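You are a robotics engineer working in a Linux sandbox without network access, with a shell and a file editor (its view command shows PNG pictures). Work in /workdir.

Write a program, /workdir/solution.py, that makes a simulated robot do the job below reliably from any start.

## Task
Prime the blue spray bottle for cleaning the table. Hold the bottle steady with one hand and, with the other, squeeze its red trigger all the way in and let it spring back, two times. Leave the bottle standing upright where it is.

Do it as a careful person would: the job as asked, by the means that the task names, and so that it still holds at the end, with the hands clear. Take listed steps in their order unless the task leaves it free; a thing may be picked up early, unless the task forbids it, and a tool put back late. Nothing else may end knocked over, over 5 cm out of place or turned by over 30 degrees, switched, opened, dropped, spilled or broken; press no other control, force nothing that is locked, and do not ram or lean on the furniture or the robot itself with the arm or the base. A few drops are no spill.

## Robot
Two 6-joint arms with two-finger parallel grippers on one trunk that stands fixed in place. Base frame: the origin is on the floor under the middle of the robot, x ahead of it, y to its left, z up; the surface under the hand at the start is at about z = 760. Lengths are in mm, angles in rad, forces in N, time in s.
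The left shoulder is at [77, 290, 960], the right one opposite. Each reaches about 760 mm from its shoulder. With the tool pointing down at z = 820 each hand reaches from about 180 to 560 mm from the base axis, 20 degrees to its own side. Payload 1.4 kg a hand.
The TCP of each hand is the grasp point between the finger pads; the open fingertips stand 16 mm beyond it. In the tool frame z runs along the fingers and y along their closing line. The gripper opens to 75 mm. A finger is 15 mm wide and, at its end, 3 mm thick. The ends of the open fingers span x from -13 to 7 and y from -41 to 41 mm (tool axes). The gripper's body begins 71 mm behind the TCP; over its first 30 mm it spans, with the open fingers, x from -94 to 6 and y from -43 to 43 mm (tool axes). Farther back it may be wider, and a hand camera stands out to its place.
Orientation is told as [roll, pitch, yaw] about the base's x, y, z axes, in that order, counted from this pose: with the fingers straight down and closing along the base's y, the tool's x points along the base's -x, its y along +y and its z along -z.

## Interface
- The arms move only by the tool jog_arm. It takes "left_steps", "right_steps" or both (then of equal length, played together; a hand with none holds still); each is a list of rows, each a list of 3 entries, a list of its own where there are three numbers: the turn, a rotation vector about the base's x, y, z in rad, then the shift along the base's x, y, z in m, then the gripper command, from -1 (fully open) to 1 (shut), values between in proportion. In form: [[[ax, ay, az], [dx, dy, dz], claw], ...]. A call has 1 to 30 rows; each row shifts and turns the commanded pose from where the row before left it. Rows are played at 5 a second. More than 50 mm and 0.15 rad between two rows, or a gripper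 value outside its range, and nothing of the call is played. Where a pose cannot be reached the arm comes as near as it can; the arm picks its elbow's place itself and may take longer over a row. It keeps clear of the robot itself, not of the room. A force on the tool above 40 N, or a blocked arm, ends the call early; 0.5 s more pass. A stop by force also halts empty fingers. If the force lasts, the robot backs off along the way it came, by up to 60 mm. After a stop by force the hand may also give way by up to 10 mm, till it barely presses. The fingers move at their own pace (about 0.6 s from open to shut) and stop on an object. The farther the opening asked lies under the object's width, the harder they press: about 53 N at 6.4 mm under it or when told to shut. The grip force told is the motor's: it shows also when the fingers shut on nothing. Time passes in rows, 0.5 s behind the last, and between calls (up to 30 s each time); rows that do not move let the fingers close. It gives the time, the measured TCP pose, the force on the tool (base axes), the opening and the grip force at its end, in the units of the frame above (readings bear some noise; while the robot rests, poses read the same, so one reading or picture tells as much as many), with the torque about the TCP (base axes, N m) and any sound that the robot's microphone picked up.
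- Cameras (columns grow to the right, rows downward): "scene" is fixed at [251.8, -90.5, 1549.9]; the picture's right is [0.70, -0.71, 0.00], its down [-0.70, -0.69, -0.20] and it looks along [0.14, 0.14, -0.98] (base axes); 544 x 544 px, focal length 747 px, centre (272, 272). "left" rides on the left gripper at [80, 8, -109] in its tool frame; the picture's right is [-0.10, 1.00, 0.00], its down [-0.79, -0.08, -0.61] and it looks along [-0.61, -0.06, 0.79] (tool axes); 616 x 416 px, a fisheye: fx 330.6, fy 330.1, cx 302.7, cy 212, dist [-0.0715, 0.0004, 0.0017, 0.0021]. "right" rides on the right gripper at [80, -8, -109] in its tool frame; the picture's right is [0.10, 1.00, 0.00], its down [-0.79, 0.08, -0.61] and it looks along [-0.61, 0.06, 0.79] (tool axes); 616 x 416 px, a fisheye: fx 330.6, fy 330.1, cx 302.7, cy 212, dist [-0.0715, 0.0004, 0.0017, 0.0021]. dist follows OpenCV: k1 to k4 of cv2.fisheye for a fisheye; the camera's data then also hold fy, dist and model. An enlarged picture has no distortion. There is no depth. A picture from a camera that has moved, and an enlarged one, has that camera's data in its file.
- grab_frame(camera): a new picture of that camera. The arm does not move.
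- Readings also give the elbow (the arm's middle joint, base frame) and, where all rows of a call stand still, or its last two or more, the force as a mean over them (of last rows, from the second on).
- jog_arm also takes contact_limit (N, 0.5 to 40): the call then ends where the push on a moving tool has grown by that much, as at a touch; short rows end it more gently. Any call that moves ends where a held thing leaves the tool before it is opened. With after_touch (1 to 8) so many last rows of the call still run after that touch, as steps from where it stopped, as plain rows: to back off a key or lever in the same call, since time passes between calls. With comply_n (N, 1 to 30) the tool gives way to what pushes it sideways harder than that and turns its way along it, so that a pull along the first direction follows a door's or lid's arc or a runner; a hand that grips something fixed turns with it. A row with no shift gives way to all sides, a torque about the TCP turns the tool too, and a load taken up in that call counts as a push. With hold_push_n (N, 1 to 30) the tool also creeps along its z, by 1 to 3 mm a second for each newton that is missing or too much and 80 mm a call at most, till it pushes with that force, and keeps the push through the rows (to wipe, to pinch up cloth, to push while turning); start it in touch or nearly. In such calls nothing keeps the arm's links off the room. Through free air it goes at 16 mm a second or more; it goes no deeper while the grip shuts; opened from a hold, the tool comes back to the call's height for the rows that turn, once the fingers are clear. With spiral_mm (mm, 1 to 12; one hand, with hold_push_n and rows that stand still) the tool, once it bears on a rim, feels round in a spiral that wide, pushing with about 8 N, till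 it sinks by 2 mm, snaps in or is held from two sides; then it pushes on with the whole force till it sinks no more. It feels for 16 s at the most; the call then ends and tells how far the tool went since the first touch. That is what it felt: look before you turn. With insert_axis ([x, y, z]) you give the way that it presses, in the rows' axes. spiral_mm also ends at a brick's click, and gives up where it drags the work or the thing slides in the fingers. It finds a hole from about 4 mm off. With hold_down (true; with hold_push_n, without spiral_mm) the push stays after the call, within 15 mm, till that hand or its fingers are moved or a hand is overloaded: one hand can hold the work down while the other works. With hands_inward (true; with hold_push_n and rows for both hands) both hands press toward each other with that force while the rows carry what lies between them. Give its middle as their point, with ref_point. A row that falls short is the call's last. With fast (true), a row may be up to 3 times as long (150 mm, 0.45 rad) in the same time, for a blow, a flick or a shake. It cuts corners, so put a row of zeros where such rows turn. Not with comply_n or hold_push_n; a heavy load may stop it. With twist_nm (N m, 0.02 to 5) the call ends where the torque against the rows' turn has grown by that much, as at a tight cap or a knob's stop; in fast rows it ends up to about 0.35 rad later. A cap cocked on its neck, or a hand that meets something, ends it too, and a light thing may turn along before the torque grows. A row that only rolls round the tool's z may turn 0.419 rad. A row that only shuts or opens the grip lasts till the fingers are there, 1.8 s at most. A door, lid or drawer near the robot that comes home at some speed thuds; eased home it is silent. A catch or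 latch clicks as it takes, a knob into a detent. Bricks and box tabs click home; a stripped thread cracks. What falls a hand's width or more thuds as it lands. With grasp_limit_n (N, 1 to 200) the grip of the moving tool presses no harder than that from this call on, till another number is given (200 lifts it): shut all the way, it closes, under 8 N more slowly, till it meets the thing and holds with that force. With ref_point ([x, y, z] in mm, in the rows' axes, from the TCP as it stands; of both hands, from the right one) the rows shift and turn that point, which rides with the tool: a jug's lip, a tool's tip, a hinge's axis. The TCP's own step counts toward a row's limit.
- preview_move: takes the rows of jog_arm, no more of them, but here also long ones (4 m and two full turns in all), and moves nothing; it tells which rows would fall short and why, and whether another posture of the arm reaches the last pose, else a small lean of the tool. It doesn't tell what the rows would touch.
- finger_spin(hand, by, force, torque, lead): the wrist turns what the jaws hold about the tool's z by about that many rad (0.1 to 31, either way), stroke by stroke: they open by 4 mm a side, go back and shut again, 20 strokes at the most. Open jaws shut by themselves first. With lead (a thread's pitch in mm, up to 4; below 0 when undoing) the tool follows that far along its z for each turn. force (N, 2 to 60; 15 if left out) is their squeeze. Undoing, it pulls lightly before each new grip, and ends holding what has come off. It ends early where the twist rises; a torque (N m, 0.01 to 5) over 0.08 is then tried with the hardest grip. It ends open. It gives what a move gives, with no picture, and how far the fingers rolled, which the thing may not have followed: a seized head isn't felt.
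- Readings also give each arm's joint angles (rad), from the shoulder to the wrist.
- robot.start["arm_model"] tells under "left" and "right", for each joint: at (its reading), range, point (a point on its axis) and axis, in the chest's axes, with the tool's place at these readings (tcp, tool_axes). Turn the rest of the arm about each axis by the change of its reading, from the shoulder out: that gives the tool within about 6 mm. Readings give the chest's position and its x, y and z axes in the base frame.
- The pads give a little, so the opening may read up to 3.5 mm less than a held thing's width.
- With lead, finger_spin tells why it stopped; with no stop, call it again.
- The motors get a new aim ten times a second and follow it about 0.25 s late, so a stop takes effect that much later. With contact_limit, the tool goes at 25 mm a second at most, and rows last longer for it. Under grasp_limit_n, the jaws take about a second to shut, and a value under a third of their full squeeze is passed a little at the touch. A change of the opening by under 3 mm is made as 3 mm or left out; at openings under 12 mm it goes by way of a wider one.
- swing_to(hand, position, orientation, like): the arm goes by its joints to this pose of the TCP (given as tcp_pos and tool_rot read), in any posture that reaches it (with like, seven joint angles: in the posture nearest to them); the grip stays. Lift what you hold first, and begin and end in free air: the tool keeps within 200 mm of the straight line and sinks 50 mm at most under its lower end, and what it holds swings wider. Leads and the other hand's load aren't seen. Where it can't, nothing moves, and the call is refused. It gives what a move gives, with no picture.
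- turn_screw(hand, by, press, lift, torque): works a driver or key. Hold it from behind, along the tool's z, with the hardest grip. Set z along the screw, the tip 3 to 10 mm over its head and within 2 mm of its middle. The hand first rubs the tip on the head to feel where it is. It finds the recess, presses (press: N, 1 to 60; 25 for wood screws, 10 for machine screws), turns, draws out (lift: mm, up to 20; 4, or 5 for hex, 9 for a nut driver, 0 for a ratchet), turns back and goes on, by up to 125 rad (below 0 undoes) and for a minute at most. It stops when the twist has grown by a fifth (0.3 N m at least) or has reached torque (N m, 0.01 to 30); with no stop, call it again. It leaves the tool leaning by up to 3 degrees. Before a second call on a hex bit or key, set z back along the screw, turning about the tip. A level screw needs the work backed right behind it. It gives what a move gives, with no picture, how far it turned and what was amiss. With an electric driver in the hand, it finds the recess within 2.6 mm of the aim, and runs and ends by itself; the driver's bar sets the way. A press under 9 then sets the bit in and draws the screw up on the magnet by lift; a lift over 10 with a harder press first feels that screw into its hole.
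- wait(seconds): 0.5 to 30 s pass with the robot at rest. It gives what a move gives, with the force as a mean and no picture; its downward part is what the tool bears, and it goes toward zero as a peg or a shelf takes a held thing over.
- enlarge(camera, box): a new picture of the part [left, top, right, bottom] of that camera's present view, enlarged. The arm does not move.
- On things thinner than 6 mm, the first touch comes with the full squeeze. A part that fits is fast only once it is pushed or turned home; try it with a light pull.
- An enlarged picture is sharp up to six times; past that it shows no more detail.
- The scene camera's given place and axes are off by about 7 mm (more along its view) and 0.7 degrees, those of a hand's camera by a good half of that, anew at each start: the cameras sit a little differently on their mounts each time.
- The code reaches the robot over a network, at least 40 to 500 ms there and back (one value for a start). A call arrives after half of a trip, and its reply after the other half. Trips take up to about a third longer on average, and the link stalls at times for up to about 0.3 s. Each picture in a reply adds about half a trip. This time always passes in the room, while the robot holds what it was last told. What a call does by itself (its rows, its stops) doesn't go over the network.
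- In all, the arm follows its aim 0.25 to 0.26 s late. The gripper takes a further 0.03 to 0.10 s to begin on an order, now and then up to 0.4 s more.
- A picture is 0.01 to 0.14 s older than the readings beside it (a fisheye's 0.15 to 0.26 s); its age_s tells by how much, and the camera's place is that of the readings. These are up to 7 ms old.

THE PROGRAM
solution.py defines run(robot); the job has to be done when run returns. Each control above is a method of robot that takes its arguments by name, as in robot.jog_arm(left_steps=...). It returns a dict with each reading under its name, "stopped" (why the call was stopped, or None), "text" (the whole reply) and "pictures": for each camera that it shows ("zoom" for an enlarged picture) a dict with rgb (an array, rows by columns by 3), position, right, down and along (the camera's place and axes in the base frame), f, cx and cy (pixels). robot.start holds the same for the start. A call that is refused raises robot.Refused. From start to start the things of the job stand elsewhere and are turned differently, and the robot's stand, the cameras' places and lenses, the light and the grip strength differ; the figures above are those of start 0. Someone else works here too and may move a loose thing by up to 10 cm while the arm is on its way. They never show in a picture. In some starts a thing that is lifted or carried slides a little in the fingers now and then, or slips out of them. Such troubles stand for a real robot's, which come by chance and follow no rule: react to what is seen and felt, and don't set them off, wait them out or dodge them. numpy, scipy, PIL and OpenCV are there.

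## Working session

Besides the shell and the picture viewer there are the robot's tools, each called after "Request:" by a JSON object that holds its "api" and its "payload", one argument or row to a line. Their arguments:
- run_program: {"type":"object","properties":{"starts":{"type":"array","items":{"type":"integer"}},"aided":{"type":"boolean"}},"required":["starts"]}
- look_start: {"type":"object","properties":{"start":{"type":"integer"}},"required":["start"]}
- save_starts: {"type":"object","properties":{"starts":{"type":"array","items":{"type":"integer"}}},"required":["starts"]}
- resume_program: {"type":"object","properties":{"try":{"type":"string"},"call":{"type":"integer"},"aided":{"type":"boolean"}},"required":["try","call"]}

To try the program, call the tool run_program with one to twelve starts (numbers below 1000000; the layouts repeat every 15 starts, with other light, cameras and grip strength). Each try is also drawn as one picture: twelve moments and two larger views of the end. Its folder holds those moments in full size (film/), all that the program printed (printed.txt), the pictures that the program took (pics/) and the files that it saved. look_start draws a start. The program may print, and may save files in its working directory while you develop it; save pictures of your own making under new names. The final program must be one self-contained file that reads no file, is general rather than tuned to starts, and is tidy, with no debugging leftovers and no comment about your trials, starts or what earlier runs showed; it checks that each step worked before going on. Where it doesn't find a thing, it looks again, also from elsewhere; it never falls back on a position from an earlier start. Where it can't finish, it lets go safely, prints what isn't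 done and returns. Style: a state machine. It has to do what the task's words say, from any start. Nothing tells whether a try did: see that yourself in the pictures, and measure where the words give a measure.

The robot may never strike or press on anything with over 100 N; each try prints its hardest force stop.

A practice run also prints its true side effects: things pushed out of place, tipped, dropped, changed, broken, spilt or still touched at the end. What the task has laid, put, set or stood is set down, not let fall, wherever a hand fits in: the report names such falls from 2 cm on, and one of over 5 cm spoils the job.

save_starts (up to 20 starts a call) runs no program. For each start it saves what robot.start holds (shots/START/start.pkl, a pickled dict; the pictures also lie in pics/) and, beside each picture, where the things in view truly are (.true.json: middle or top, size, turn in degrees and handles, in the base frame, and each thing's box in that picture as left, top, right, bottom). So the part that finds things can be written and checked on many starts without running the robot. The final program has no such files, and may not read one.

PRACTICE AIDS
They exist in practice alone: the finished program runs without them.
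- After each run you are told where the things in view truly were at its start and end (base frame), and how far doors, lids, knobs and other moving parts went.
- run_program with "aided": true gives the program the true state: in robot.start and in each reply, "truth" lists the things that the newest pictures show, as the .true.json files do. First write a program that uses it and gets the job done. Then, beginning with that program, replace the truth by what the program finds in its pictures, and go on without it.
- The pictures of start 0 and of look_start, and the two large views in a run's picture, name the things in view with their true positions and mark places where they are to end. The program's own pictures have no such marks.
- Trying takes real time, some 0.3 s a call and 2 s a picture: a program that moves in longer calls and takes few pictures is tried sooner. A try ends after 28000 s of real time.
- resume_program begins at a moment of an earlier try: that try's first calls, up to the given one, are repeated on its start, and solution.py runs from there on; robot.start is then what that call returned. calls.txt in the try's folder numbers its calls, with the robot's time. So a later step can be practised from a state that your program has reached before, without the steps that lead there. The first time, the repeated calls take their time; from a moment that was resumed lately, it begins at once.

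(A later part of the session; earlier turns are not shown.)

View /workdir/m0.png

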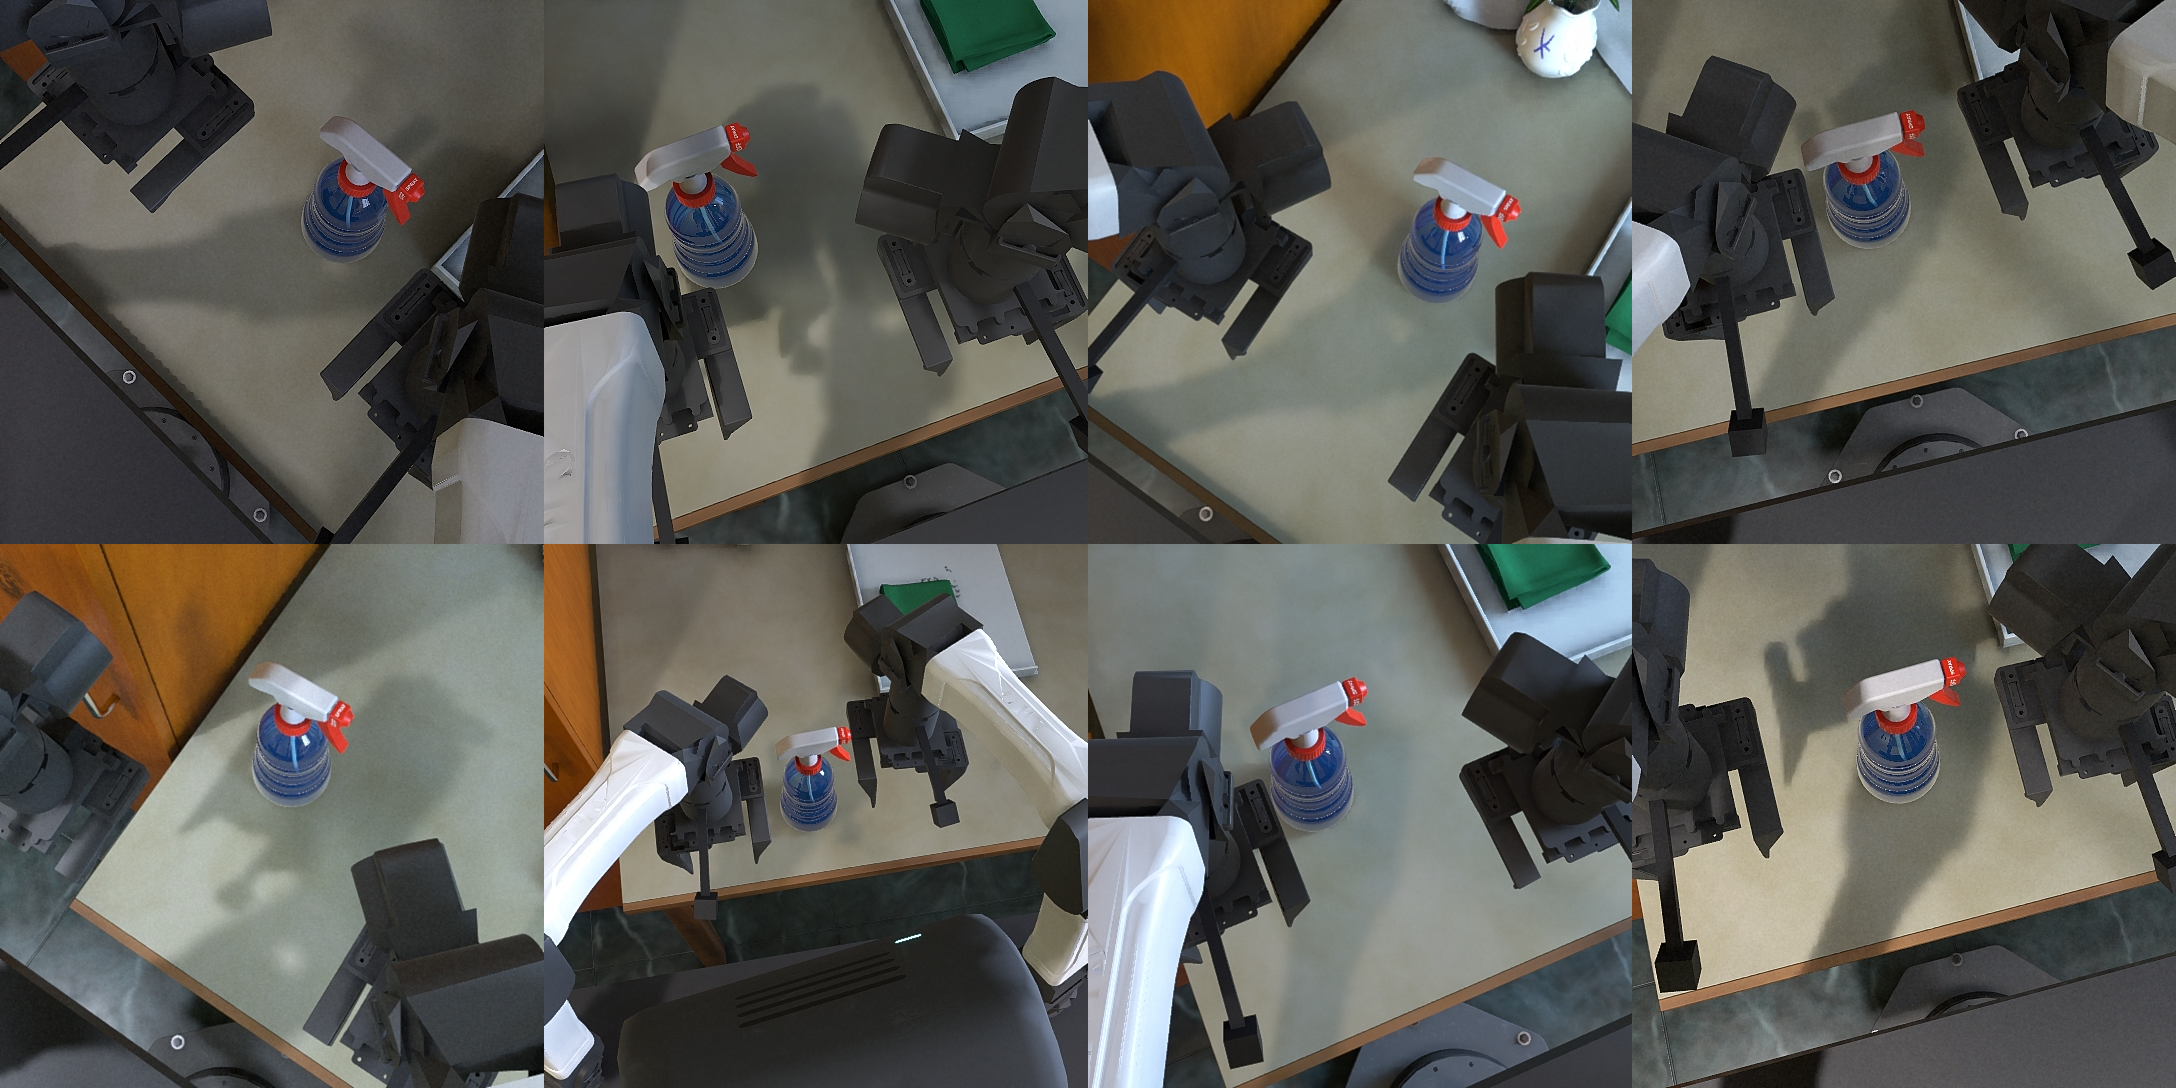

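View /workdir/m1.png

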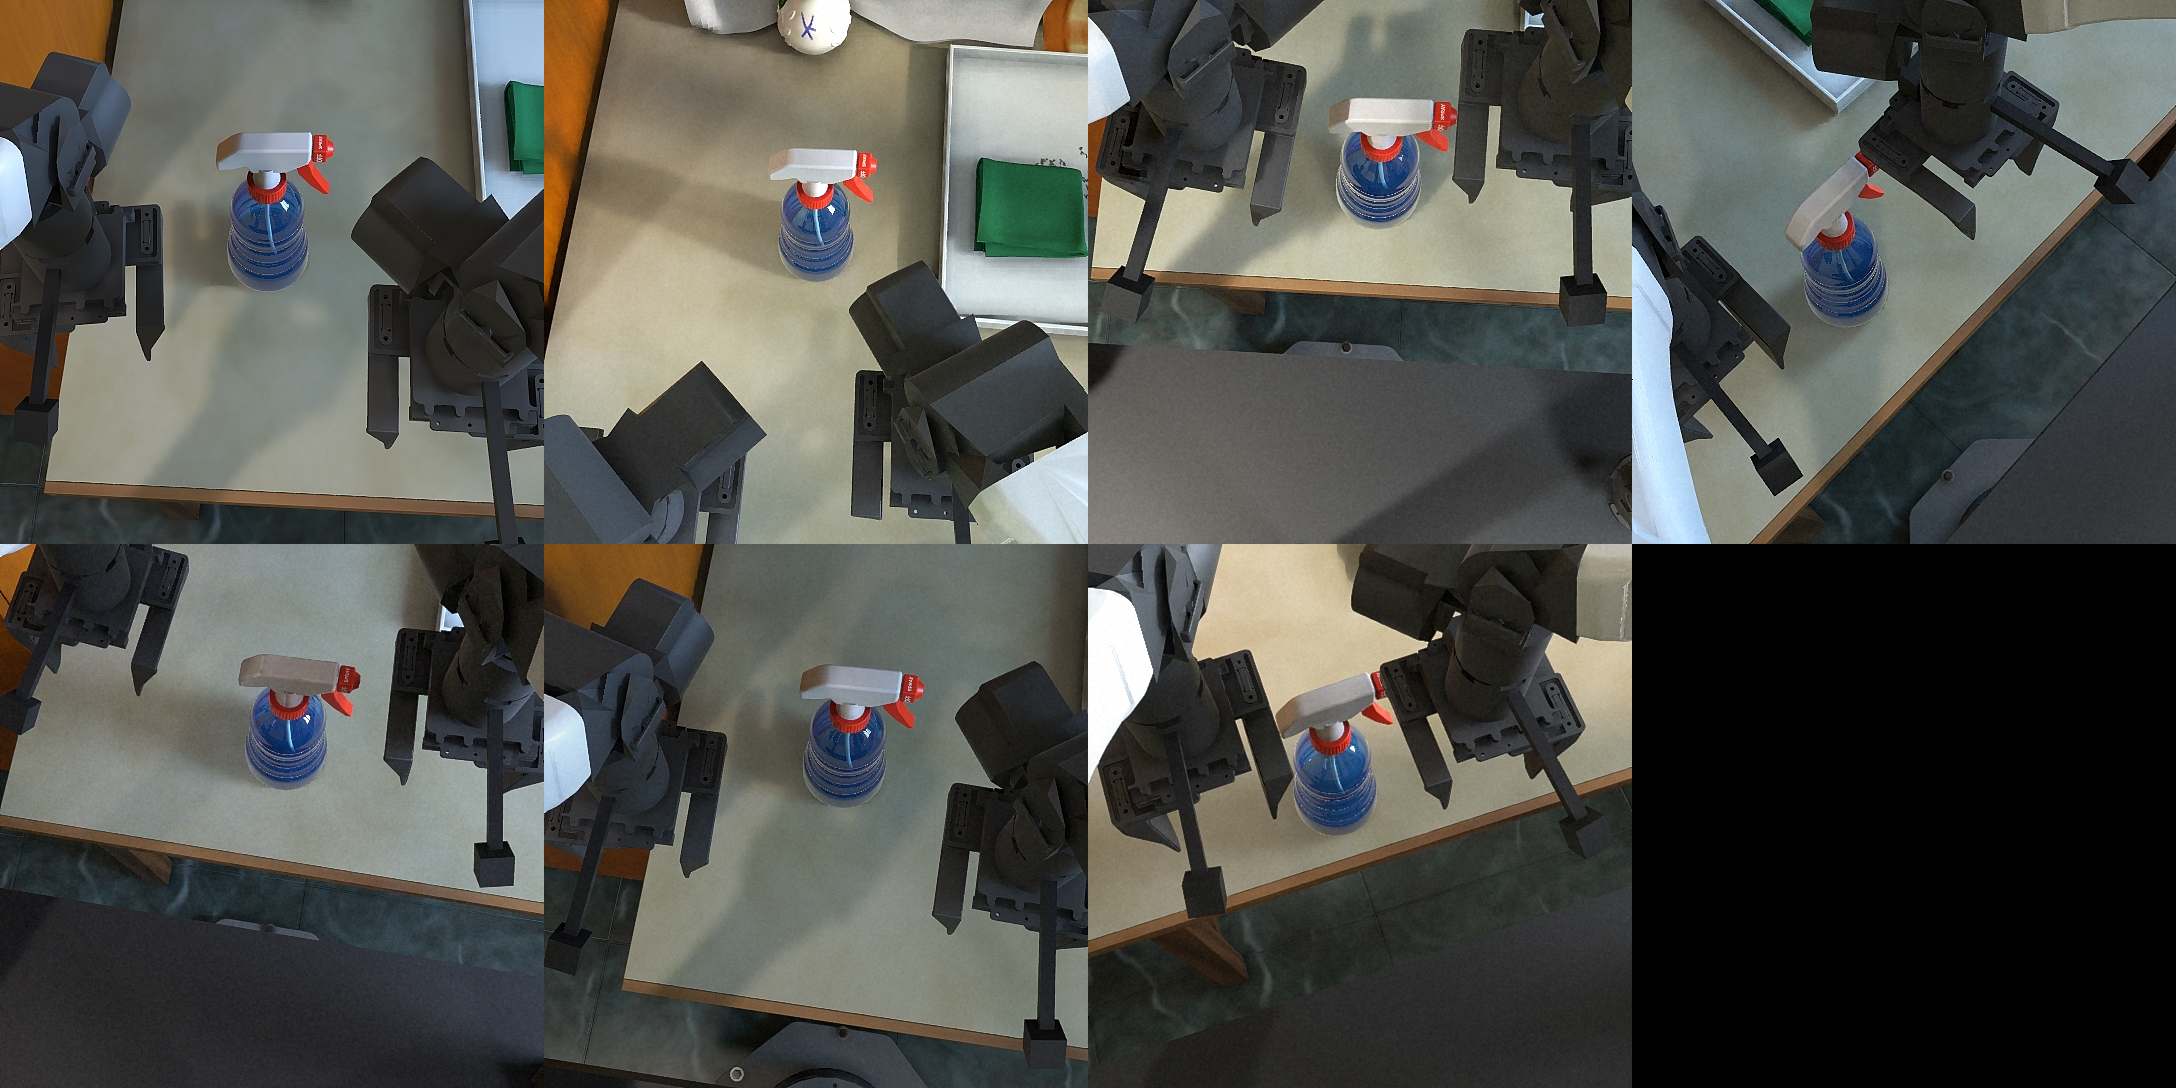

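```bash
mkdir -p /workdir/dev; cd /workdir; cat > dev/kin.py <<'EOF'
import numpy as np, pickle
from scipy.spatial.transform import Rotation as Rot
from scipy.optimize import least_squares
R0=np.diag([-1.,1,-1])
def rpy2R(rpy): return Rot.from_euler('xyz',rpy).as_matrix()@R0
def R2rpy(R): return Rot.from_matrix(R@R0.T).as_euler('xyz')
class Arm:
    def __init__(s,start,h):
        m=start['arm_model'][h]; s.at=np.array(m['at']); s.rng=np.array(m['range'])
        s.c=np.array(start['chest position']); s.A=np.array(start['chest axes']).T
        s.pt=np.array(m['point']); s.ax=np.array(m['axis']); s.tcp=np.array(m['tcp']); s.T=np.array(m['tool_axes']).T
        s.idx=[i for i in range(7) if s.rng[i,1]>s.rng[i,0]]
    def fk(s,q,pts=False):
        R=np.eye(3);t=np.zeros(3);P=[]
        for i in s.idx:
            P.append(s.c+s.A@(R@s.pt[i]+t))
            r=Rot.from_rotvec(s.ax[i]/np.linalg.norm(s.ax[i])*(q[i]-s.at[i])).as_matrix()
            t=t+R@(s.pt[i]-r@s.pt[i]);R=R@r
        p=s.c+s.A@(R@s.tcp+t);RR=s.A@R@s.T
        return (p,RR,np.array(P)) if pts else (p,RR)
    def ik(s,p,R,q0=None):
        q=np.array(s.at if q0 is None else q0,float)
        def f(x):
            q[s.idx]=x;pp,RR=s.fk(q)
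            return np.r_[pp-p,200*Rot.from_matrix(RR@R.T).as_rotvec()]
        lo,hi=s.rng[s.idx].T
        r=least_squares(f,np.clip(q[s.idx],lo+1e-3,hi-1e-3),bounds=(lo,hi))
        q[s.idx]=r.x
        return q.copy(),np.linalg.norm(r.fun),np.min(np.minimum(r.x-lo,hi-r.x))
def toolR(az,el,roll=0):
    # az: heading of the fingers, el: how far below level, degrees
    return Rot.from_euler('z',az,degrees=True).as_matrix()@Rot.from_euler('y',el-90,degrees=True).as_matrix()@R0@Rot.from_euler('z',roll,degrees=True).as_matrix()
EOF
cat > dev/reach.py <<'EOF'
from kin import *
np.set_printoptions(precision=2,suppress=True,linewidth=200)
s=pickle.load(open('../shots/0/start.pkl','rb'))
L=Arm(s,'left');R=Arm(s,'right')
print(L.fk(s['left_joint angles'],True))
B=[(347,-50),(363,50),(450,5),(500,198),(610,0),(300,-100),(680,50),(520,280)]
print('right squeeze')
for el in (-15,0,15,30,45):
  for az in (0,15):
    out=[]
    for b in B:
        q,e,m=R.ik(np.array([b[0],b[1]-18,948]),toolR(az,el),[0,1,0,1,0,1.57,0])
        q2,e2,m2=R.ik(np.array([b[0],b[1]-18,948])-70*toolR(az,el)[:,2],toolR(az,el),q)
        out.append('%4.0f/%.2f %3.0f'%(e,m,e2))
    print(el,az,' | '.join(out))
print('left hold')
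for el in (0,15,30,45):
  for az in (-30,-45,-60,-90):
    out=[]
    for b in B:
        q,e,m=L.ik(np.array([b[0],b[1],890]),toolR(az,el),[0,1,0,1,0,1.57,0])
        q2,e2,m2=L.ik(np.array([b[0],b[1],890])-80*toolR(az,el)[:,2],toolR(az,el),q)
        out.append('%4.0f/%.2f %3.0f'%(e,m,e2))
    print(el,az,' | '.join(out))
EOF
cd dev; python3 reach.py
```

```text
(array([ 303.62,  137.79, 1008.67]), array([[-1.  ,  0.  , -0.01],
       [ 0.  ,  1.  ,  0.01],
       [ 0.01,  0.01, -1.  ]]), array([[  59.96,  299.99,  919.1 ],
       [  77.36,  290.08,  960.  ],
       [ 132.09,  258.96, 1216.35],
       [ 349.54,  135.23, 1248.63],
       [ 383.1 ,  116.18, 1174.17],
       [ 348.45,  136.09, 1139.32]]))
right squeeze
-15 0   42/0.00  51 |   34/0.00  45 |   25/0.00  39 |    0/0.24   2 |    0/0.12  11 |   46/0.00  53 |    0/0.45   0 |   24/0.21   8
-15 15   40/0.00  51 |   31/0.00  44 |   24/0.00  41 |    0/0.24   0 |    0/0.11  14 |   44/0.00  67 |    0/0.41   0 |    0/0.58   0
0 0    0/0.18   0 |    0/0.35   0 |    0/0.36   0 |    0/0.48   0 |    0/0.63   0 |    0/0.09   2 |    0/0.90   0 |   20/0.21   0
0 15    0/0.15   0 |    0/0.28   0 |    0/0.30   0 |    0/0.75   0 |    0/0.57   0 |    8/0.00  21 |    0/0.84   0 |    0/0.60   0
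15 0    0/0.52   0 |    0/0.47   0 |    0/0.70   0 |    0/0.56   0 |    0/0.95   0 |    0/0.32   0 |    0/0.78   0 |   35/0.21  19
15 15    0/0.38   0 |    0/0.75   0 |    0/0.80   0 |    0/0.85   0 |    0/1.08   0 |    0/0.17   0 |    0/0.99   0 |   11/0.21   0
30 0    0/0.75   0 |    0/0.67   0 |    0/0.85   0 |    8/0.21   1 |    0/1.04   0 |    0/0.55   0 |   16/0.21   5 |   59/0.21  48
30 15    0/0.62   0 |    0/0.90   0 |    0/1.05   0 |    0/0.75   0 |    0/1.30   0 |    0/0.42   0 |    5/0.21  22 |   39/0.21  19
45 0    0/0.97   0 |    0/0.89   0 |    0/1.01   0 |   36/0.21  34 |    0/0.45   0 |    0/0.76   0 |   49/0.21  36 |   84/0.21  80
45 15    0/0.89   0 |    0/1.07   0 |    0/1.16   0 |   21/0.21  12 |    0/0.71   0 |    0/0.67   0 |   42/0.21  25 |   70/0.21  58
left hold
0 -30    2/0.00  14 |   17/0.00  29 |    0/0.03  14 |    4/0.00  16 |    0/0.42   0 |    0/0.05   6 |    0/0.57   0 |    0/0.03   8
0 -45    6/0.00  20 |   18/0.00  33 |    0/0.03  14 |    0/0.03   6 |    0/0.45   0 |    1/0.00  15 |    0/0.62   0 |    0/0.12   0
0 -60    5/0.00  19 |   14/0.00  20 |    0/0.08   7 |    0/0.13   0 |    0/0.52   0 |    3/0.00  19 |    0/0.68   0 |    0/0.17   6
0 -90    0/0.08   1 |    0/0.00   4 |    0/0.28   0 |   23/0.00  52 |    0/0.20   0 |    0/0.06   5 |   12/0.14   8 |   51/0.00  77
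15 -30    0/0.59   0 |    0/0.30   0 |    0/0.60   0 |    0/0.57   0 |    0/0.90   0 |    0/0.71   0 |    0/1.05   0 |    0/0.68   0
15 -45    0/0.53   0 |    0/0.29   0 |    0/0.60   0 |    0/0.68   0 |    0/0.95   0 |    0/0.58   0 |    0/1.04   0 |    0/0.57   0
15 -60    0/0.54   0 |    0/0.35   0 |    0/0.68   0 |    0/0.48   0 |    0/0.86   0 |    0/0.55   0 |    0/0.74   0 |    0/0.32   0
15 -90    0/0.62   0 |    0/0.38   0 |    0/0.40   0 |    0/0.10  24 |    0/0.34   0 |    0/0.73   0 |   30/0.21  35 |   24/0.00  54
30 -30    0/0.79   0 |    0/0.51   0 |    0/0.90   0 |    0/0.77   0 |    0/1.27   0 |    0/0.91   0 |    0/1.03   0 |    0/0.88   0
30 -45    0/0.74   0 |    0/0.50   0 |    0/0.90   0 |    0/0.88   0 |    0/1.23   0 |    0/0.82   0 |    0/0.90   0 |    0/0.75   0
30 -60    0/0.75   0 |    0/0.55   0 |    0/0.97   0 |    0/0.68   0 |    0/0.97   0 |    0/0.79   0 |    0/0.52   0 |    0/0.57   0
30 -90    0/0.79   0 |    0/0.61   0 |    0/0.62   0 |    0/0.39   5 |   11/0.21  14 |    0/0.93   0 |   47/0.21  52 |    5/0.00  35
45 -30    0/1.07   0 |    0/0.77   0 |    0/1.20   0 |    0/1.05   0 |    0/0.90   0 |    0/1.12   0 |    7/0.21  13 |    0/1.14   0
45 -45    0/1.02   0 |    0/0.77   0 |    0/1.20   0 |    0/1.08   0 |    0/0.83   0 |    0/1.10   0 |   14/0.21   3 |    0/0.95   0
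45 -60    0/1.03   0 |    0/0.81   0 |    0/1.20   0 |    0/0.91   0 |    0/0.59   0 |    0/1.08   0 |   26/0.21  14 |    0/0.82   0
45 -90    0/0.99   0 |    0/0.86   0 |    0/0.86   0 |    0/0.44   0 |   29/0.21  33 |    0/1.09   0 |   63/0.21  69 |    0/0.13  21
```

```bash
cd /workdir; python3 -c "
import pickle,json,numpy as np
from PIL import Image
ims=[]
for i in (1,2,4,8,9,13):
    s=pickle.load(open(f'shots/{i}/start.pkl','rb'))
    ims.append(np.hstack([s['pictures'][c]['rgb'][::-1,::-1] for c in ('left','right')]))
Image.fromarray(np.vstack([np.hstack(ims[r*2:r*2+2]) for r in range(3)])).resize((1848,936)).save('m0.png')
"
```

```text
(no output)
```

View /workdir/m0.png

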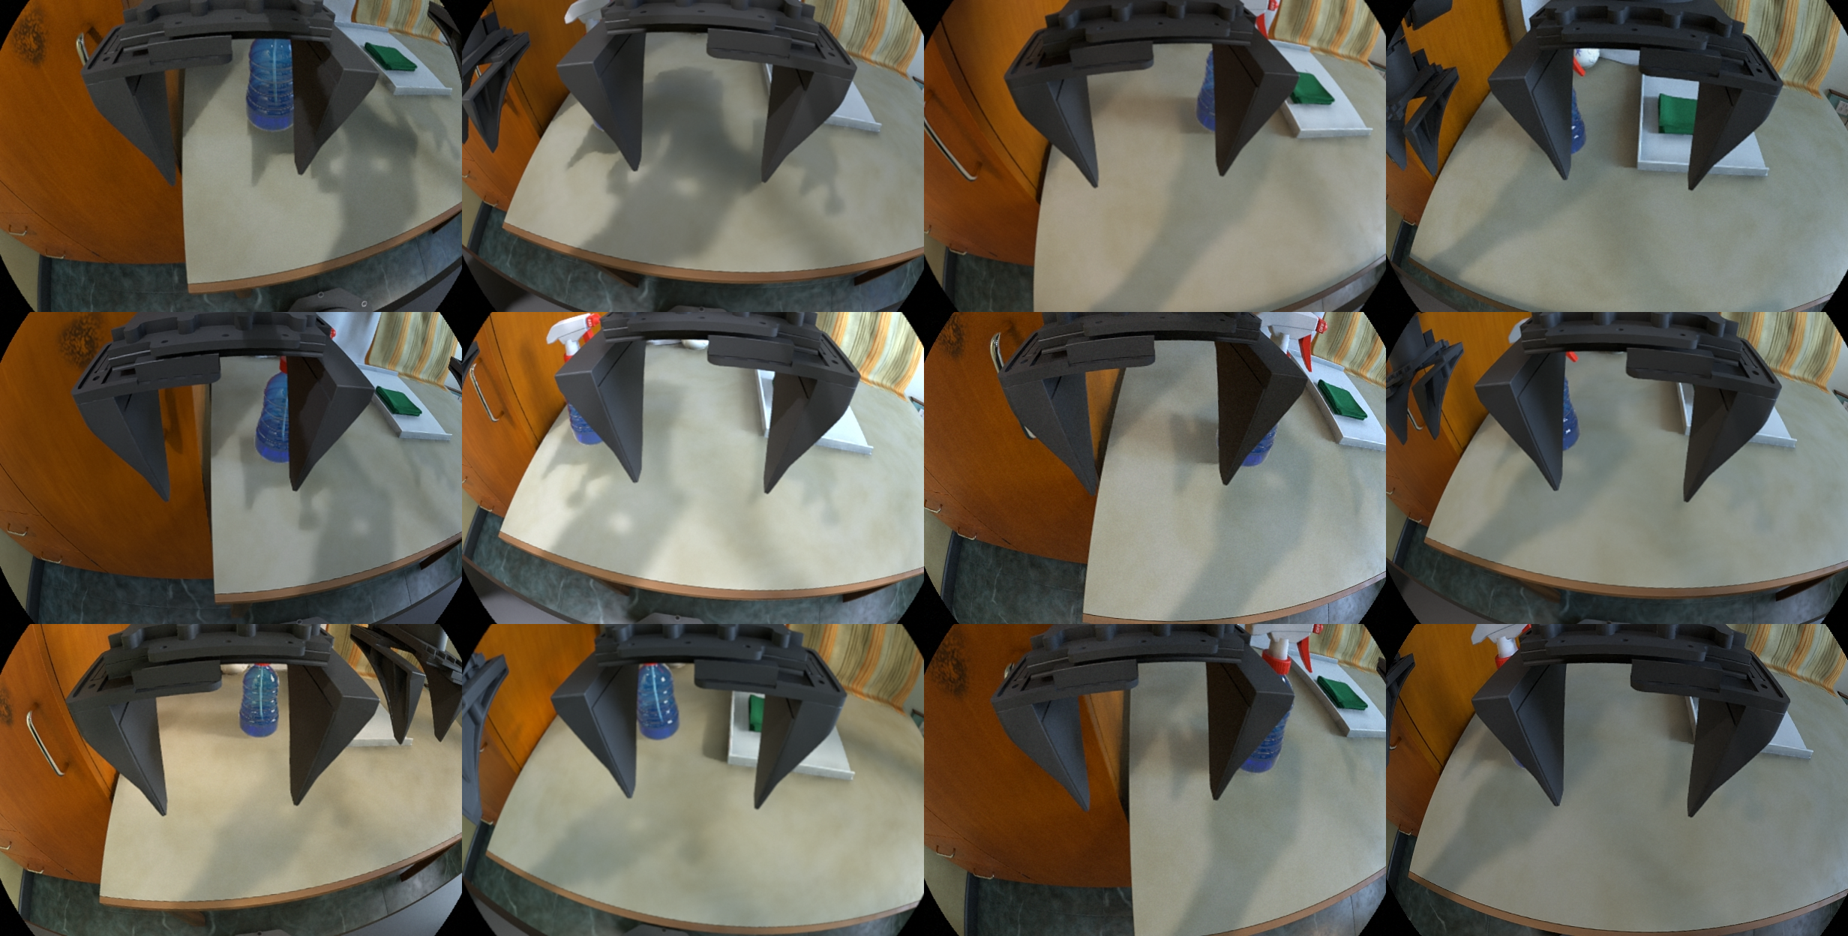

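```bash
cd /workdir; cat > dev/base.py <<'EOF'
import numpy as np, pickle
from scipy.spatial.transform import Rotation as Rot
np.set_printoptions(precision=2,suppress=True,linewidth=200)
R0=np.diag([-1.,1,-1])
def rpy2R(rpy): return Rot.from_euler('xyz',rpy).as_matrix()@R0
def toolR(az,el,roll=0):
    return Rot.from_euler('z',az,degrees=True).as_matrix()@Rot.from_euler('y',el-90,degrees=True).as_matrix()@R0@Rot.from_euler('z',roll,degrees=True).as_matrix()
class B:
    def __init__(s,robot):
        s.r=robot; s.last=robot.start; s.log=[robot.start]
        s.cmd={h:s.pose(h) for h in('left','right')}
        s.claw={h:1-2*s.last[h+'_finger_gap']/75 for h in('left','right')}
        s.claw={h:float(np.clip(c,-1,1)) for h,c in s.claw.items()}
    def pose(s,h): return np.array(s.last[h+'_tcp_pos'],float),rpy2R(s.last[h+'_tool_rot'])
    def rec(s,r):
        s.log.append(r)
        if 'left_tcp_pos' in r: s.last=r
        return r
    def go(s,step=30,claw=None,still=0,kw={},**tg):
        n=1;d={}
        if claw: s.claw.update(claw)
        for h,(p,R) in tg.items():
            p0,Ra=s.cmd[h]; p=np.array(p,float)
            d[h]=(Rot.from_matrix(R@Ra.T).as_rotvec(),p-p0)
            n=max(n,int(np.ceil(np.linalg.norm(d[h][0])/.12)),int(np.ceil(np.linalg.norm(d[h][1])/step)))
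            s.cmd[h]=(p,R)
        a={h+'_steps':[[list(v[0]/n),list(v[1]/n/1000),s.claw[h]]]*n+[[[0,0,0],[0,0,0],s.claw[h]]]*still for h,v in d.items()}
        r=s.rec(s.r.jog_arm(**a,**kw))
        for h in tg:
            p,R=s.pose(h)
            print(len(s.log)-1,h,'cmd',s.cmd[h][0],'err',p-s.cmd[h][0],np.degrees(Rot.from_matrix(R@s.cmd[h][1].T).as_rotvec()),'F',r[h+'_wrist_force'],'gap',r[h+'_finger_gap'],r[h+'_grasp_force'],r['stopped'],list(r['pictures']))
        return r
    def snap(s,*cams):
        return [s.rec(s.r.grab_frame(camera=c)) for c in cams]
    def zoom(s,c,box): return s.rec(s.r.enlarge(camera=c,box=[int(b) for b in box]))
    def save(s): pickle.dump(s.log,open('log.pkl','wb'))
def truth(r): return {t['name']:t for t in (r['truth']['things'] if isinstance(r['truth'],dict) else r['truth'])}
def proj(c,P):
    d=np.array(P,float)-c['position']; x,y,z=d@c['right'],d@c['down'],d@c['along']
    if c.get('model')=='fisheye':
        r=np.hypot(x,y);th=np.arctan2(r,z);k=c['dist']
        td=th*(1+k[0]*th**2+k[1]*th**4+k[2]*th**6+k[3]*th**8)
        return np.stack([c['cx']+c['f']*td*x/r,c['cy']+c['fy']*td*y/r],-1)
    return np.stack([c['cx']+c['f']*x/z,c['cy']+c['f']*y/z],-1)
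EOF
cat dev/base.py > solution.py; cat >> solution.py <<'EOF'
def run(robot):
    b=B(robot); T=truth(robot.start); c=np.array(T['spray bottle']['centre']); c[2]=0
    u=proj(robot.start['pictures']['scene'],c+[0,0,930])
    r=b.zoom('scene',[u[0]-75,u[1]-75,u[0]+75,u[1]+75]); print(r['text']); print({k:v for k,v in r['pictures']['zoom'].items() if k!='rgb'})
    r=b.go(left=([330,220,1000],toolR(0,60)),right=([330,-120,1000],toolR(0,60))); print(r['text'])
    r=b.go(left=(c+[-120,200,1000],toolR(-45,30)),right=(c+[-150,-10,1000],toolR(0,10)))
    r=b.go(right=(c+[-120,-10,990],toolR(0,10)),still=3)
    r=b.snap('right')[0]; print(r['text'])
    u=proj(r['pictures']['right'],c+[0,-5,950])
    r=b.zoom('right',[u[0]-90,u[1]-90,u[0]+90,u[1]+90]); print({k:v for k,v in r['pictures']['zoom'].items() if k!='rgb'})
    r=b.go(right=(c+[-120,-5,920],toolR(0,15)),still=3)
    r=b.snap('right')[0]
    u=proj(r['pictures']['right'],c+[0,0,870])
    r=b.zoom('right',[u[0]-140,u[1]-140,u[0]+140,u[1]+140])
    r=b.go(right=(c+[-120,-5,1000],toolR(0,15)),left=(c+[-100,200,1050],toolR(-90,20)),still=3)
    b.snap('left','right','scene')
    r=b.go(right=(c+[-120,-5,1000],toolR(0,15)),claw={'right':1},still=3)
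    b.snap('left','right','scene')
    b.save()
EOF
```

```text
(no output)
```

Request:
{"api": "run_program", "payload": {
  "starts": [9],
  "aided": true
}}

```text
start 9: the program crashed; ended at 8 s after 6 calls; force stops 0; side effects: none; picture: runs/002_start9/film.png
truly, at the start (base frame, mm): spray bottle middle [610.0, 0.0, 848.0], turned 90.0 degrees; trigger middle [610.0, -40.0, 951.0], turned to -0.0 degrees (shut 0.0, open 22.0); nozzle middle [610.0, -47.0, 990.0], turned to 0.0 degrees (shut 0.0, open 90.0); spray head middle [610.0, 2.0, 885.0], turned 90.0 degrees; microfibre cloth middle [678.0, -251.0, 775.0], its own corners [[622.0, -188.0, 768.0], [619.0, -197.0, 774.0], [611.0, -199.0, 780.0], [627.0, -187.0, 785.0]], 28% lying open
truly, at the end (base frame, mm): spray bottle middle [610.0, 0.0, 848.0], turned 90.0 degrees; trigger middle [610.0, -40.0, 951.0], turned to -0.0 degrees (shut 0.0, open 22.0); spray head middle [610.0, 2.0, 885.0], turned 90.0 degrees; nozzle middle [610.0, -47.0, 990.0], turned to 0.0 degrees (shut 0.0, open 90.0); tall wardrobe door middle [452.0, 556.0, 1021.0], turned to 0.0 degrees (shut 0.0, open 100.0); microfibre cloth middle [678.0, -251.0, 775.0], its own corners [[622.0, -188.0, 768.0], [619.0, -197.0, 774.0], [611.0, -199.0, 780.0], [627.0, -187.0, 785.0]], 28% lying open; tray middle [713.0, -285.0, 772.0], turned -90.0 degrees; flower bunch middle [911.0, 31.0, 899.0], turned -90.0 degrees
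truly, parts that move: trigger turns from 0 (shut) to 22 (open) degrees: -0 at the start, -0 to -0 on the way, -0 at the end; nozzle turns from 0 (shut) to 90 (open) degrees: 0 at the start, 0 to 0 on the way, 0 at the end; tall wardrobe door turns from 0 (shut) to 100 (open) degrees: 0 at the start, 0 to 0 on the way, 0 at the end
es; it has an f, cx and cy of its own
{'position': array([ 299.6,  -27.6, 1607.9]), 'right': array([ 0.09, -1.  ,  0.  ]), 'down': array([-0.95, -0.09, -0.31]), 'along': array([ 0.31,  0.03, -0.95]), 'f': 2710.3, 'cx': 272.0, 'cy': 576.6, 'age_s': 0.104}
2 left cmd [ 330.  220. 1000.] err [-0.6 -0.8  0.2] [0.2  0.21 0.06] F [1.2, -1.7, 1.1] gap 75.0 0.0 None []
2 right cmd [ 330. -120. 1000.] err [ 0.5 -0.1 -1.4] [-0.1   0.78  0.06] F [1.2, 0.0, -0.3] gap 75.0 0.1 None []
time: 2.6
left_tcp_pos: [329.4, 219.2, 1000.2]
left_tool_rot: [0.004, -0.52, -0.001]
left_wrist_force: [1.2, -1.7, 1.1]
left_ft_torque: [0.0, 0.07, 0.07]
left_finger_gap: 75.0
left_grasp_force: 0.0
left_joint angles: [0.346, -0.258, 0.0, 2.005, 0.902, 1.742, 0.302]
left_elbow: [14.9, 316.1, 1214.9]
right_tcp_pos: [330.5, -120.1, 998.6]
right_tool_rot: [-0.002, -0.51, 0.002]
right_wrist_force: [1.2, 0.0, -0.3]
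right_ft_torque: [0.03, 0.05, 0.01]
right_finger_gap: 75.0
right_grasp_force: 0.1
right_joint angles: [0.668, -0.042, 0.0, 1.817, 0.955, 1.878, 0.602]
right_elbow: [67.0, -295.0, 1224.0]
left joints allow a turn about the tool's z of: [2.443, -1.745]
right joints allow a turn about the tool's z of: [1.396, -2.793]
chest position: [0.0, 0.1, 960.0]
chest axes: [[1.0, 0.0, 0.0], [0.0, 1.0, 0.0], [0.0, 0.0, 1.0]]
3 left cmd [ 490.  200. 1000.] err [-2.5 -1.7 -0.1] [0.23 0.52 0.25] F [0.3, -1.1, 0.8] gap 75.0 0.1 None []
3 right cmd [ 460.  -10. 1000.] err [ 0.4 -1.1  6.1] [ 0.53 -0.23 -0.16] F [-0.9, -2.9, 2.0] gap 75.0 0.0 None []
4 right cmd [490. -10. 990.] err [-3.2 -1.9 -0.5] [ 0.02  0.24 -0.29] F [-3.1, -3.0, 0.7] gap 75.0 0.1 None []
taken
Traceback (most recent call last):
  File "solution.py", line 54, in run
    r=b.zoom('right',[u[0]-90,u[1]-90,u[0]+90,u[1]+90]); print({k:v for k,v in r['pictures']['zoom'].items() if k!='rgb'})
  File "solution.py", line 35, in zoom
    def zoom(s,c,box): return s.rec(s.r.enlarge(camera=c,box=[int(b) for b in box]))
                                    ~~~~~~~~~~~^^^^^^^^^^^^^^^^^^^^^^^^^^^^^^^^^^^^
Refused: -7 is not a number from 0 to 416
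```

```bash
cd /workdir; python3 - <<'EOF'
for f in ('dev/base.py','solution.py'):
    t=open(f).read()
    t=t.replace("def zoom(s,c,box): return s.rec(s.r.enlarge(camera=c,box=[int(b) for b in box]))","""def zoom(s,c,box):
        H,W=s.r.start['pictures'][c]['rgb'].shape[:2]
        return s.rec(s.r.enlarge(camera=c,box=[int(np.clip(b,0,m)) for b,m in zip(box,(W,H,W,H))]))""")
    open(f,'w').write(t)
EOF
sed -i 's/c+\[-120,-10,990\],toolR(0,10)/c+[-120,-10,1000],toolR(0,0)/' solution.py; ls runs/002_start9 runs/002_start9/pics; cat runs/002_start9/calls.txt
```

```text
runs/002_start9:
calls.txt
film
film.png
pics
printed.txt
solution.py

runs/002_start9/pics:
000_left.json
000_left.png
000_right.json
000_right.png
000_scene.json
000_scene.png
001_zoom.json
001_zoom.png
006_right.json
006_right.png
1 0.2 s enlarge
2 2.6 s jog_arm
3 4.9 s jog_arm
4 6.8 s jog_arm
5 7.0 s grab_frame
```

Request:
{"api": "run_program", "payload": {
  "starts": [9],
  "aided": true
}}

```text
start 9: the program ran to its end; ended at 16 s after 17 calls; force stops 0; side effects: wardrobe door is still touched; picture: runs/003_start9/film.png
truly, at the start (base frame, mm): spray bottle middle [610.0, 0.0, 848.0], turned 90.0 degrees; trigger middle [610.0, -40.0, 951.0], turned to -0.0 degrees (shut 0.0, open 22.0); nozzle middle [610.0, -47.0, 990.0], turned to 0.0 degrees (shut 0.0, open 90.0); spray head middle [610.0, 2.0, 885.0], turned 90.0 degrees; microfibre cloth middle [678.0, -251.0, 775.0], its own corners [[622.0, -188.0, 768.0], [619.0, -197.0, 774.0], [611.0, -199.0, 780.0], [627.0, -187.0, 785.0]], 28% lying open
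truly, at the end (base frame, mm): spray bottle middle [610.0, 0.0, 848.0], turned 90.0 degrees; trigger middle [610.0, -40.0, 951.0], turned to -0.0 degrees (shut 0.0, open 22.0); spray head middle [610.0, 2.0, 885.0], turned 90.0 degrees; nozzle middle [610.0, -47.0, 990.0], turned to 0.0 degrees (shut 0.0, open 90.0); microfibre cloth middle [678.0, -251.0, 775.0], its own corners [[622.0, -188.0, 768.0], [619.0, -197.0, 774.0], [611.0, -199.0, 780.0], [627.0, -187.0, 785.0]], 28% lying open; tall wardrobe door middle [452.0, 556.0, 1021.0], turned to 0.0 degrees (shut 0.0, open 100.0); tray middle [713.0, -285.0, 772.0], turned -90.0 degrees; flower bunch middle [911.0, 31.0, 899.0], turned -90.0 degrees; vase middle [914.0, 29.0, 823.0], turned -90.0 degrees
truly, parts that move: trigger turns from 0 (shut) to 22 (open) degrees: -0 at the start, -0 to -0 on the way, -0 at the end; nozzle turns from 0 (shut) to 90 (open) degrees: 0 at the start, 0 to 0 on the way, 0 at the end; tall wardrobe door turns from 0 (shut) to 100 (open) degrees: 0 at the start, 0 to 0 on the way, 0 at the end
3.63 times; it has an f, cx and cy of its own
{'position': array([ 299.6,  -27.6, 1607.9]), 'right': array([ 0.09, -1.  ,  0.  ]), 'down': array([-0.95, -0.09, -0.31]), 'along': array([ 0.31,  0.03, -0.95]), 'f': 2710.3, 'cx': 272.0, 'cy': 576.6, 'age_s': 0.088}
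2 left cmd [ 330.  220. 1000.] err [ 0.  -1.  -0.7] [0.1  0.09 0.06] F [3.6, -2.9, 2.1] gap 75.0 0.0 None []
2 right cmd [ 330. -120. 1000.] err [ 1.1  0.4 -1.3] [-0.1   0.61 -0.06] F [3.7, 2.0, 1.8] gap 75.0 0.1 None []
time: 2.4
left_tcp_pos: [330.0, 219.0, 999.3]
left_tool_rot: [0.002, -0.522, 0.0]
left_wrist_force: [3.6, -2.9, 2.1]
left_ft_torque: [0.01, 0.04, 0.07]
left_finger_gap: 75.0
left_grasp_force: 0.0
left_joint angles: [0.346, -0.258, 0.0, 2.009, 0.895, 1.744, 0.304]
left_elbow: [14.9, 316.1, 1214.9]
right_tcp_pos: [331.1, -119.6, 998.7]
right_tool_rot: [-0.002, -0.513, 0.0]
right_wrist_force: [3.7, 2.0, 1.8]
right_ft_torque: [-0.02, 0.08, 0.07]
right_finger_gap: 75.0
right_grasp_force: 0.1
right_joint angles: [0.67, -0.042, 0.0, 1.817, 0.951, 1.883, 0.604]
right_elbow: [67.0, -294.0, 1224.0]
left joints allow a turn about the tool's z of: [2.443, -1.745]
right joints allow a turn about the tool's z of: [1.396, -2.793]
chest position: [0.0, 0.1, 960.0]
chest axes: [[1.0, 0.0, 0.0], [0.0, 1.0, 0.0], [0.0, 0.0, 1.0]]
3 left cmd [ 490.  200. 1000.] err [-2.8 -1.1 -1.4] [0.   0.58 0.3 ] F [-7.1, -1.0, -2.1] gap 75.0 0.1 None []
3 right cmd [ 460.  -10. 1000.] err [-0.1 -1.5  5.8] [ 0.63 -0.41 -0.11] F [0.4, -1.3, 3.2] gap 75.0 0.0 None []
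4 right cmd [ 490.  -10. 1000.] err [-1.2  0.9  3.6] [ 0.44 -0.24 -0.23] F [-1.5, -0.4, 2.0] gap 75.0 0.1 None []
taken
{'position': array([379.4, -16.2, 924.2]), 'right': array([ 0.  ,  1.  , -0.09]), 'down': array([-0.61,  0.07,  0.79]), 'along': array([0.79, 0.05, 0.61]), 'f': 889.0, 'cx': 258.3, 'cy': 795.6, 'age_s': 0.25}
7 right cmd [490.  -5. 920.] err [-1.8 -1.4  2.9] [-0.13 -0.69 -0.38] F [-3.7, -2.7, 1.0] gap 75.0 0.1 None []
10 right cmd [ 490.   -5. 1000.] err [ -1.5  -1.2 -74.7] [-0.78 -0.13 -0.41] F [-0.5, 0.1, 0.6] gap 75.0 0.0 stopped in row 3 (left hand): the arm was blocked; the commanded pose is now the measured one []
10 left cmd [ 510.  200. 1050.] err [-18.8  -3.5 -43. ] [ 8.39  3.23 39.48] F [0.1, -0.3, 0.4] gap 75.0 0.1 stopped in row 3 (left hand): the arm was blocked; the commanded pose is now the measured one []
14 right cmd [ 490.   -5. 1000.] err [ -1.5  -1.2 -74.7] [-0.78 -0.13 -0.41] F [0.5, 0.3, 1.1] gap 0.0 38.6 None []
```

```bash
cd /workdir; ls runs/003_start9 runs/003_start9/pics; cat > dev/mont.py <<'EOF'
import sys
from PIL import Image
cols=int(sys.argv[1]); fs=sys.argv[2:]
ims=[Image.open(f).convert('RGB') for f in fs]
w=max(i.width for i in ims);h=max(i.height for i in ims)
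M=Image.new('RGB',(w*cols,h*((len(ims)+cols-1)//cols)))
for k,i in enumerate(ims): M.paste(i,(k%cols*w,k//cols*h))
M.save('/workdir/m0.png')
EOF
cd runs/003_start9/pics; python3 /workdir/dev/mont.py 3 $(ls *.png | grep -v ^000 | head -9)
```

```text
runs/003_start9:
calls.txt
film
film.png
log.pkl
pics
printed.txt
solution.py

runs/003_start9/pics:
000_left.json
000_left.png
000_right.json
000_right.png
000_scene.json
000_scene.png
001_zoom.json
001_zoom.png
006_right.json
006_right.png
007_zoom.json
007_zoom.png
009_right.json
009_right.png
010_zoom.json
010_zoom.png
012_left.json
012_left.png
014_right.json
014_right.png
015_scene.json
015_scene.png
017_left.json
017_left.png
018_right.json
018_right.png
019_scene.json
019_scene.png
```

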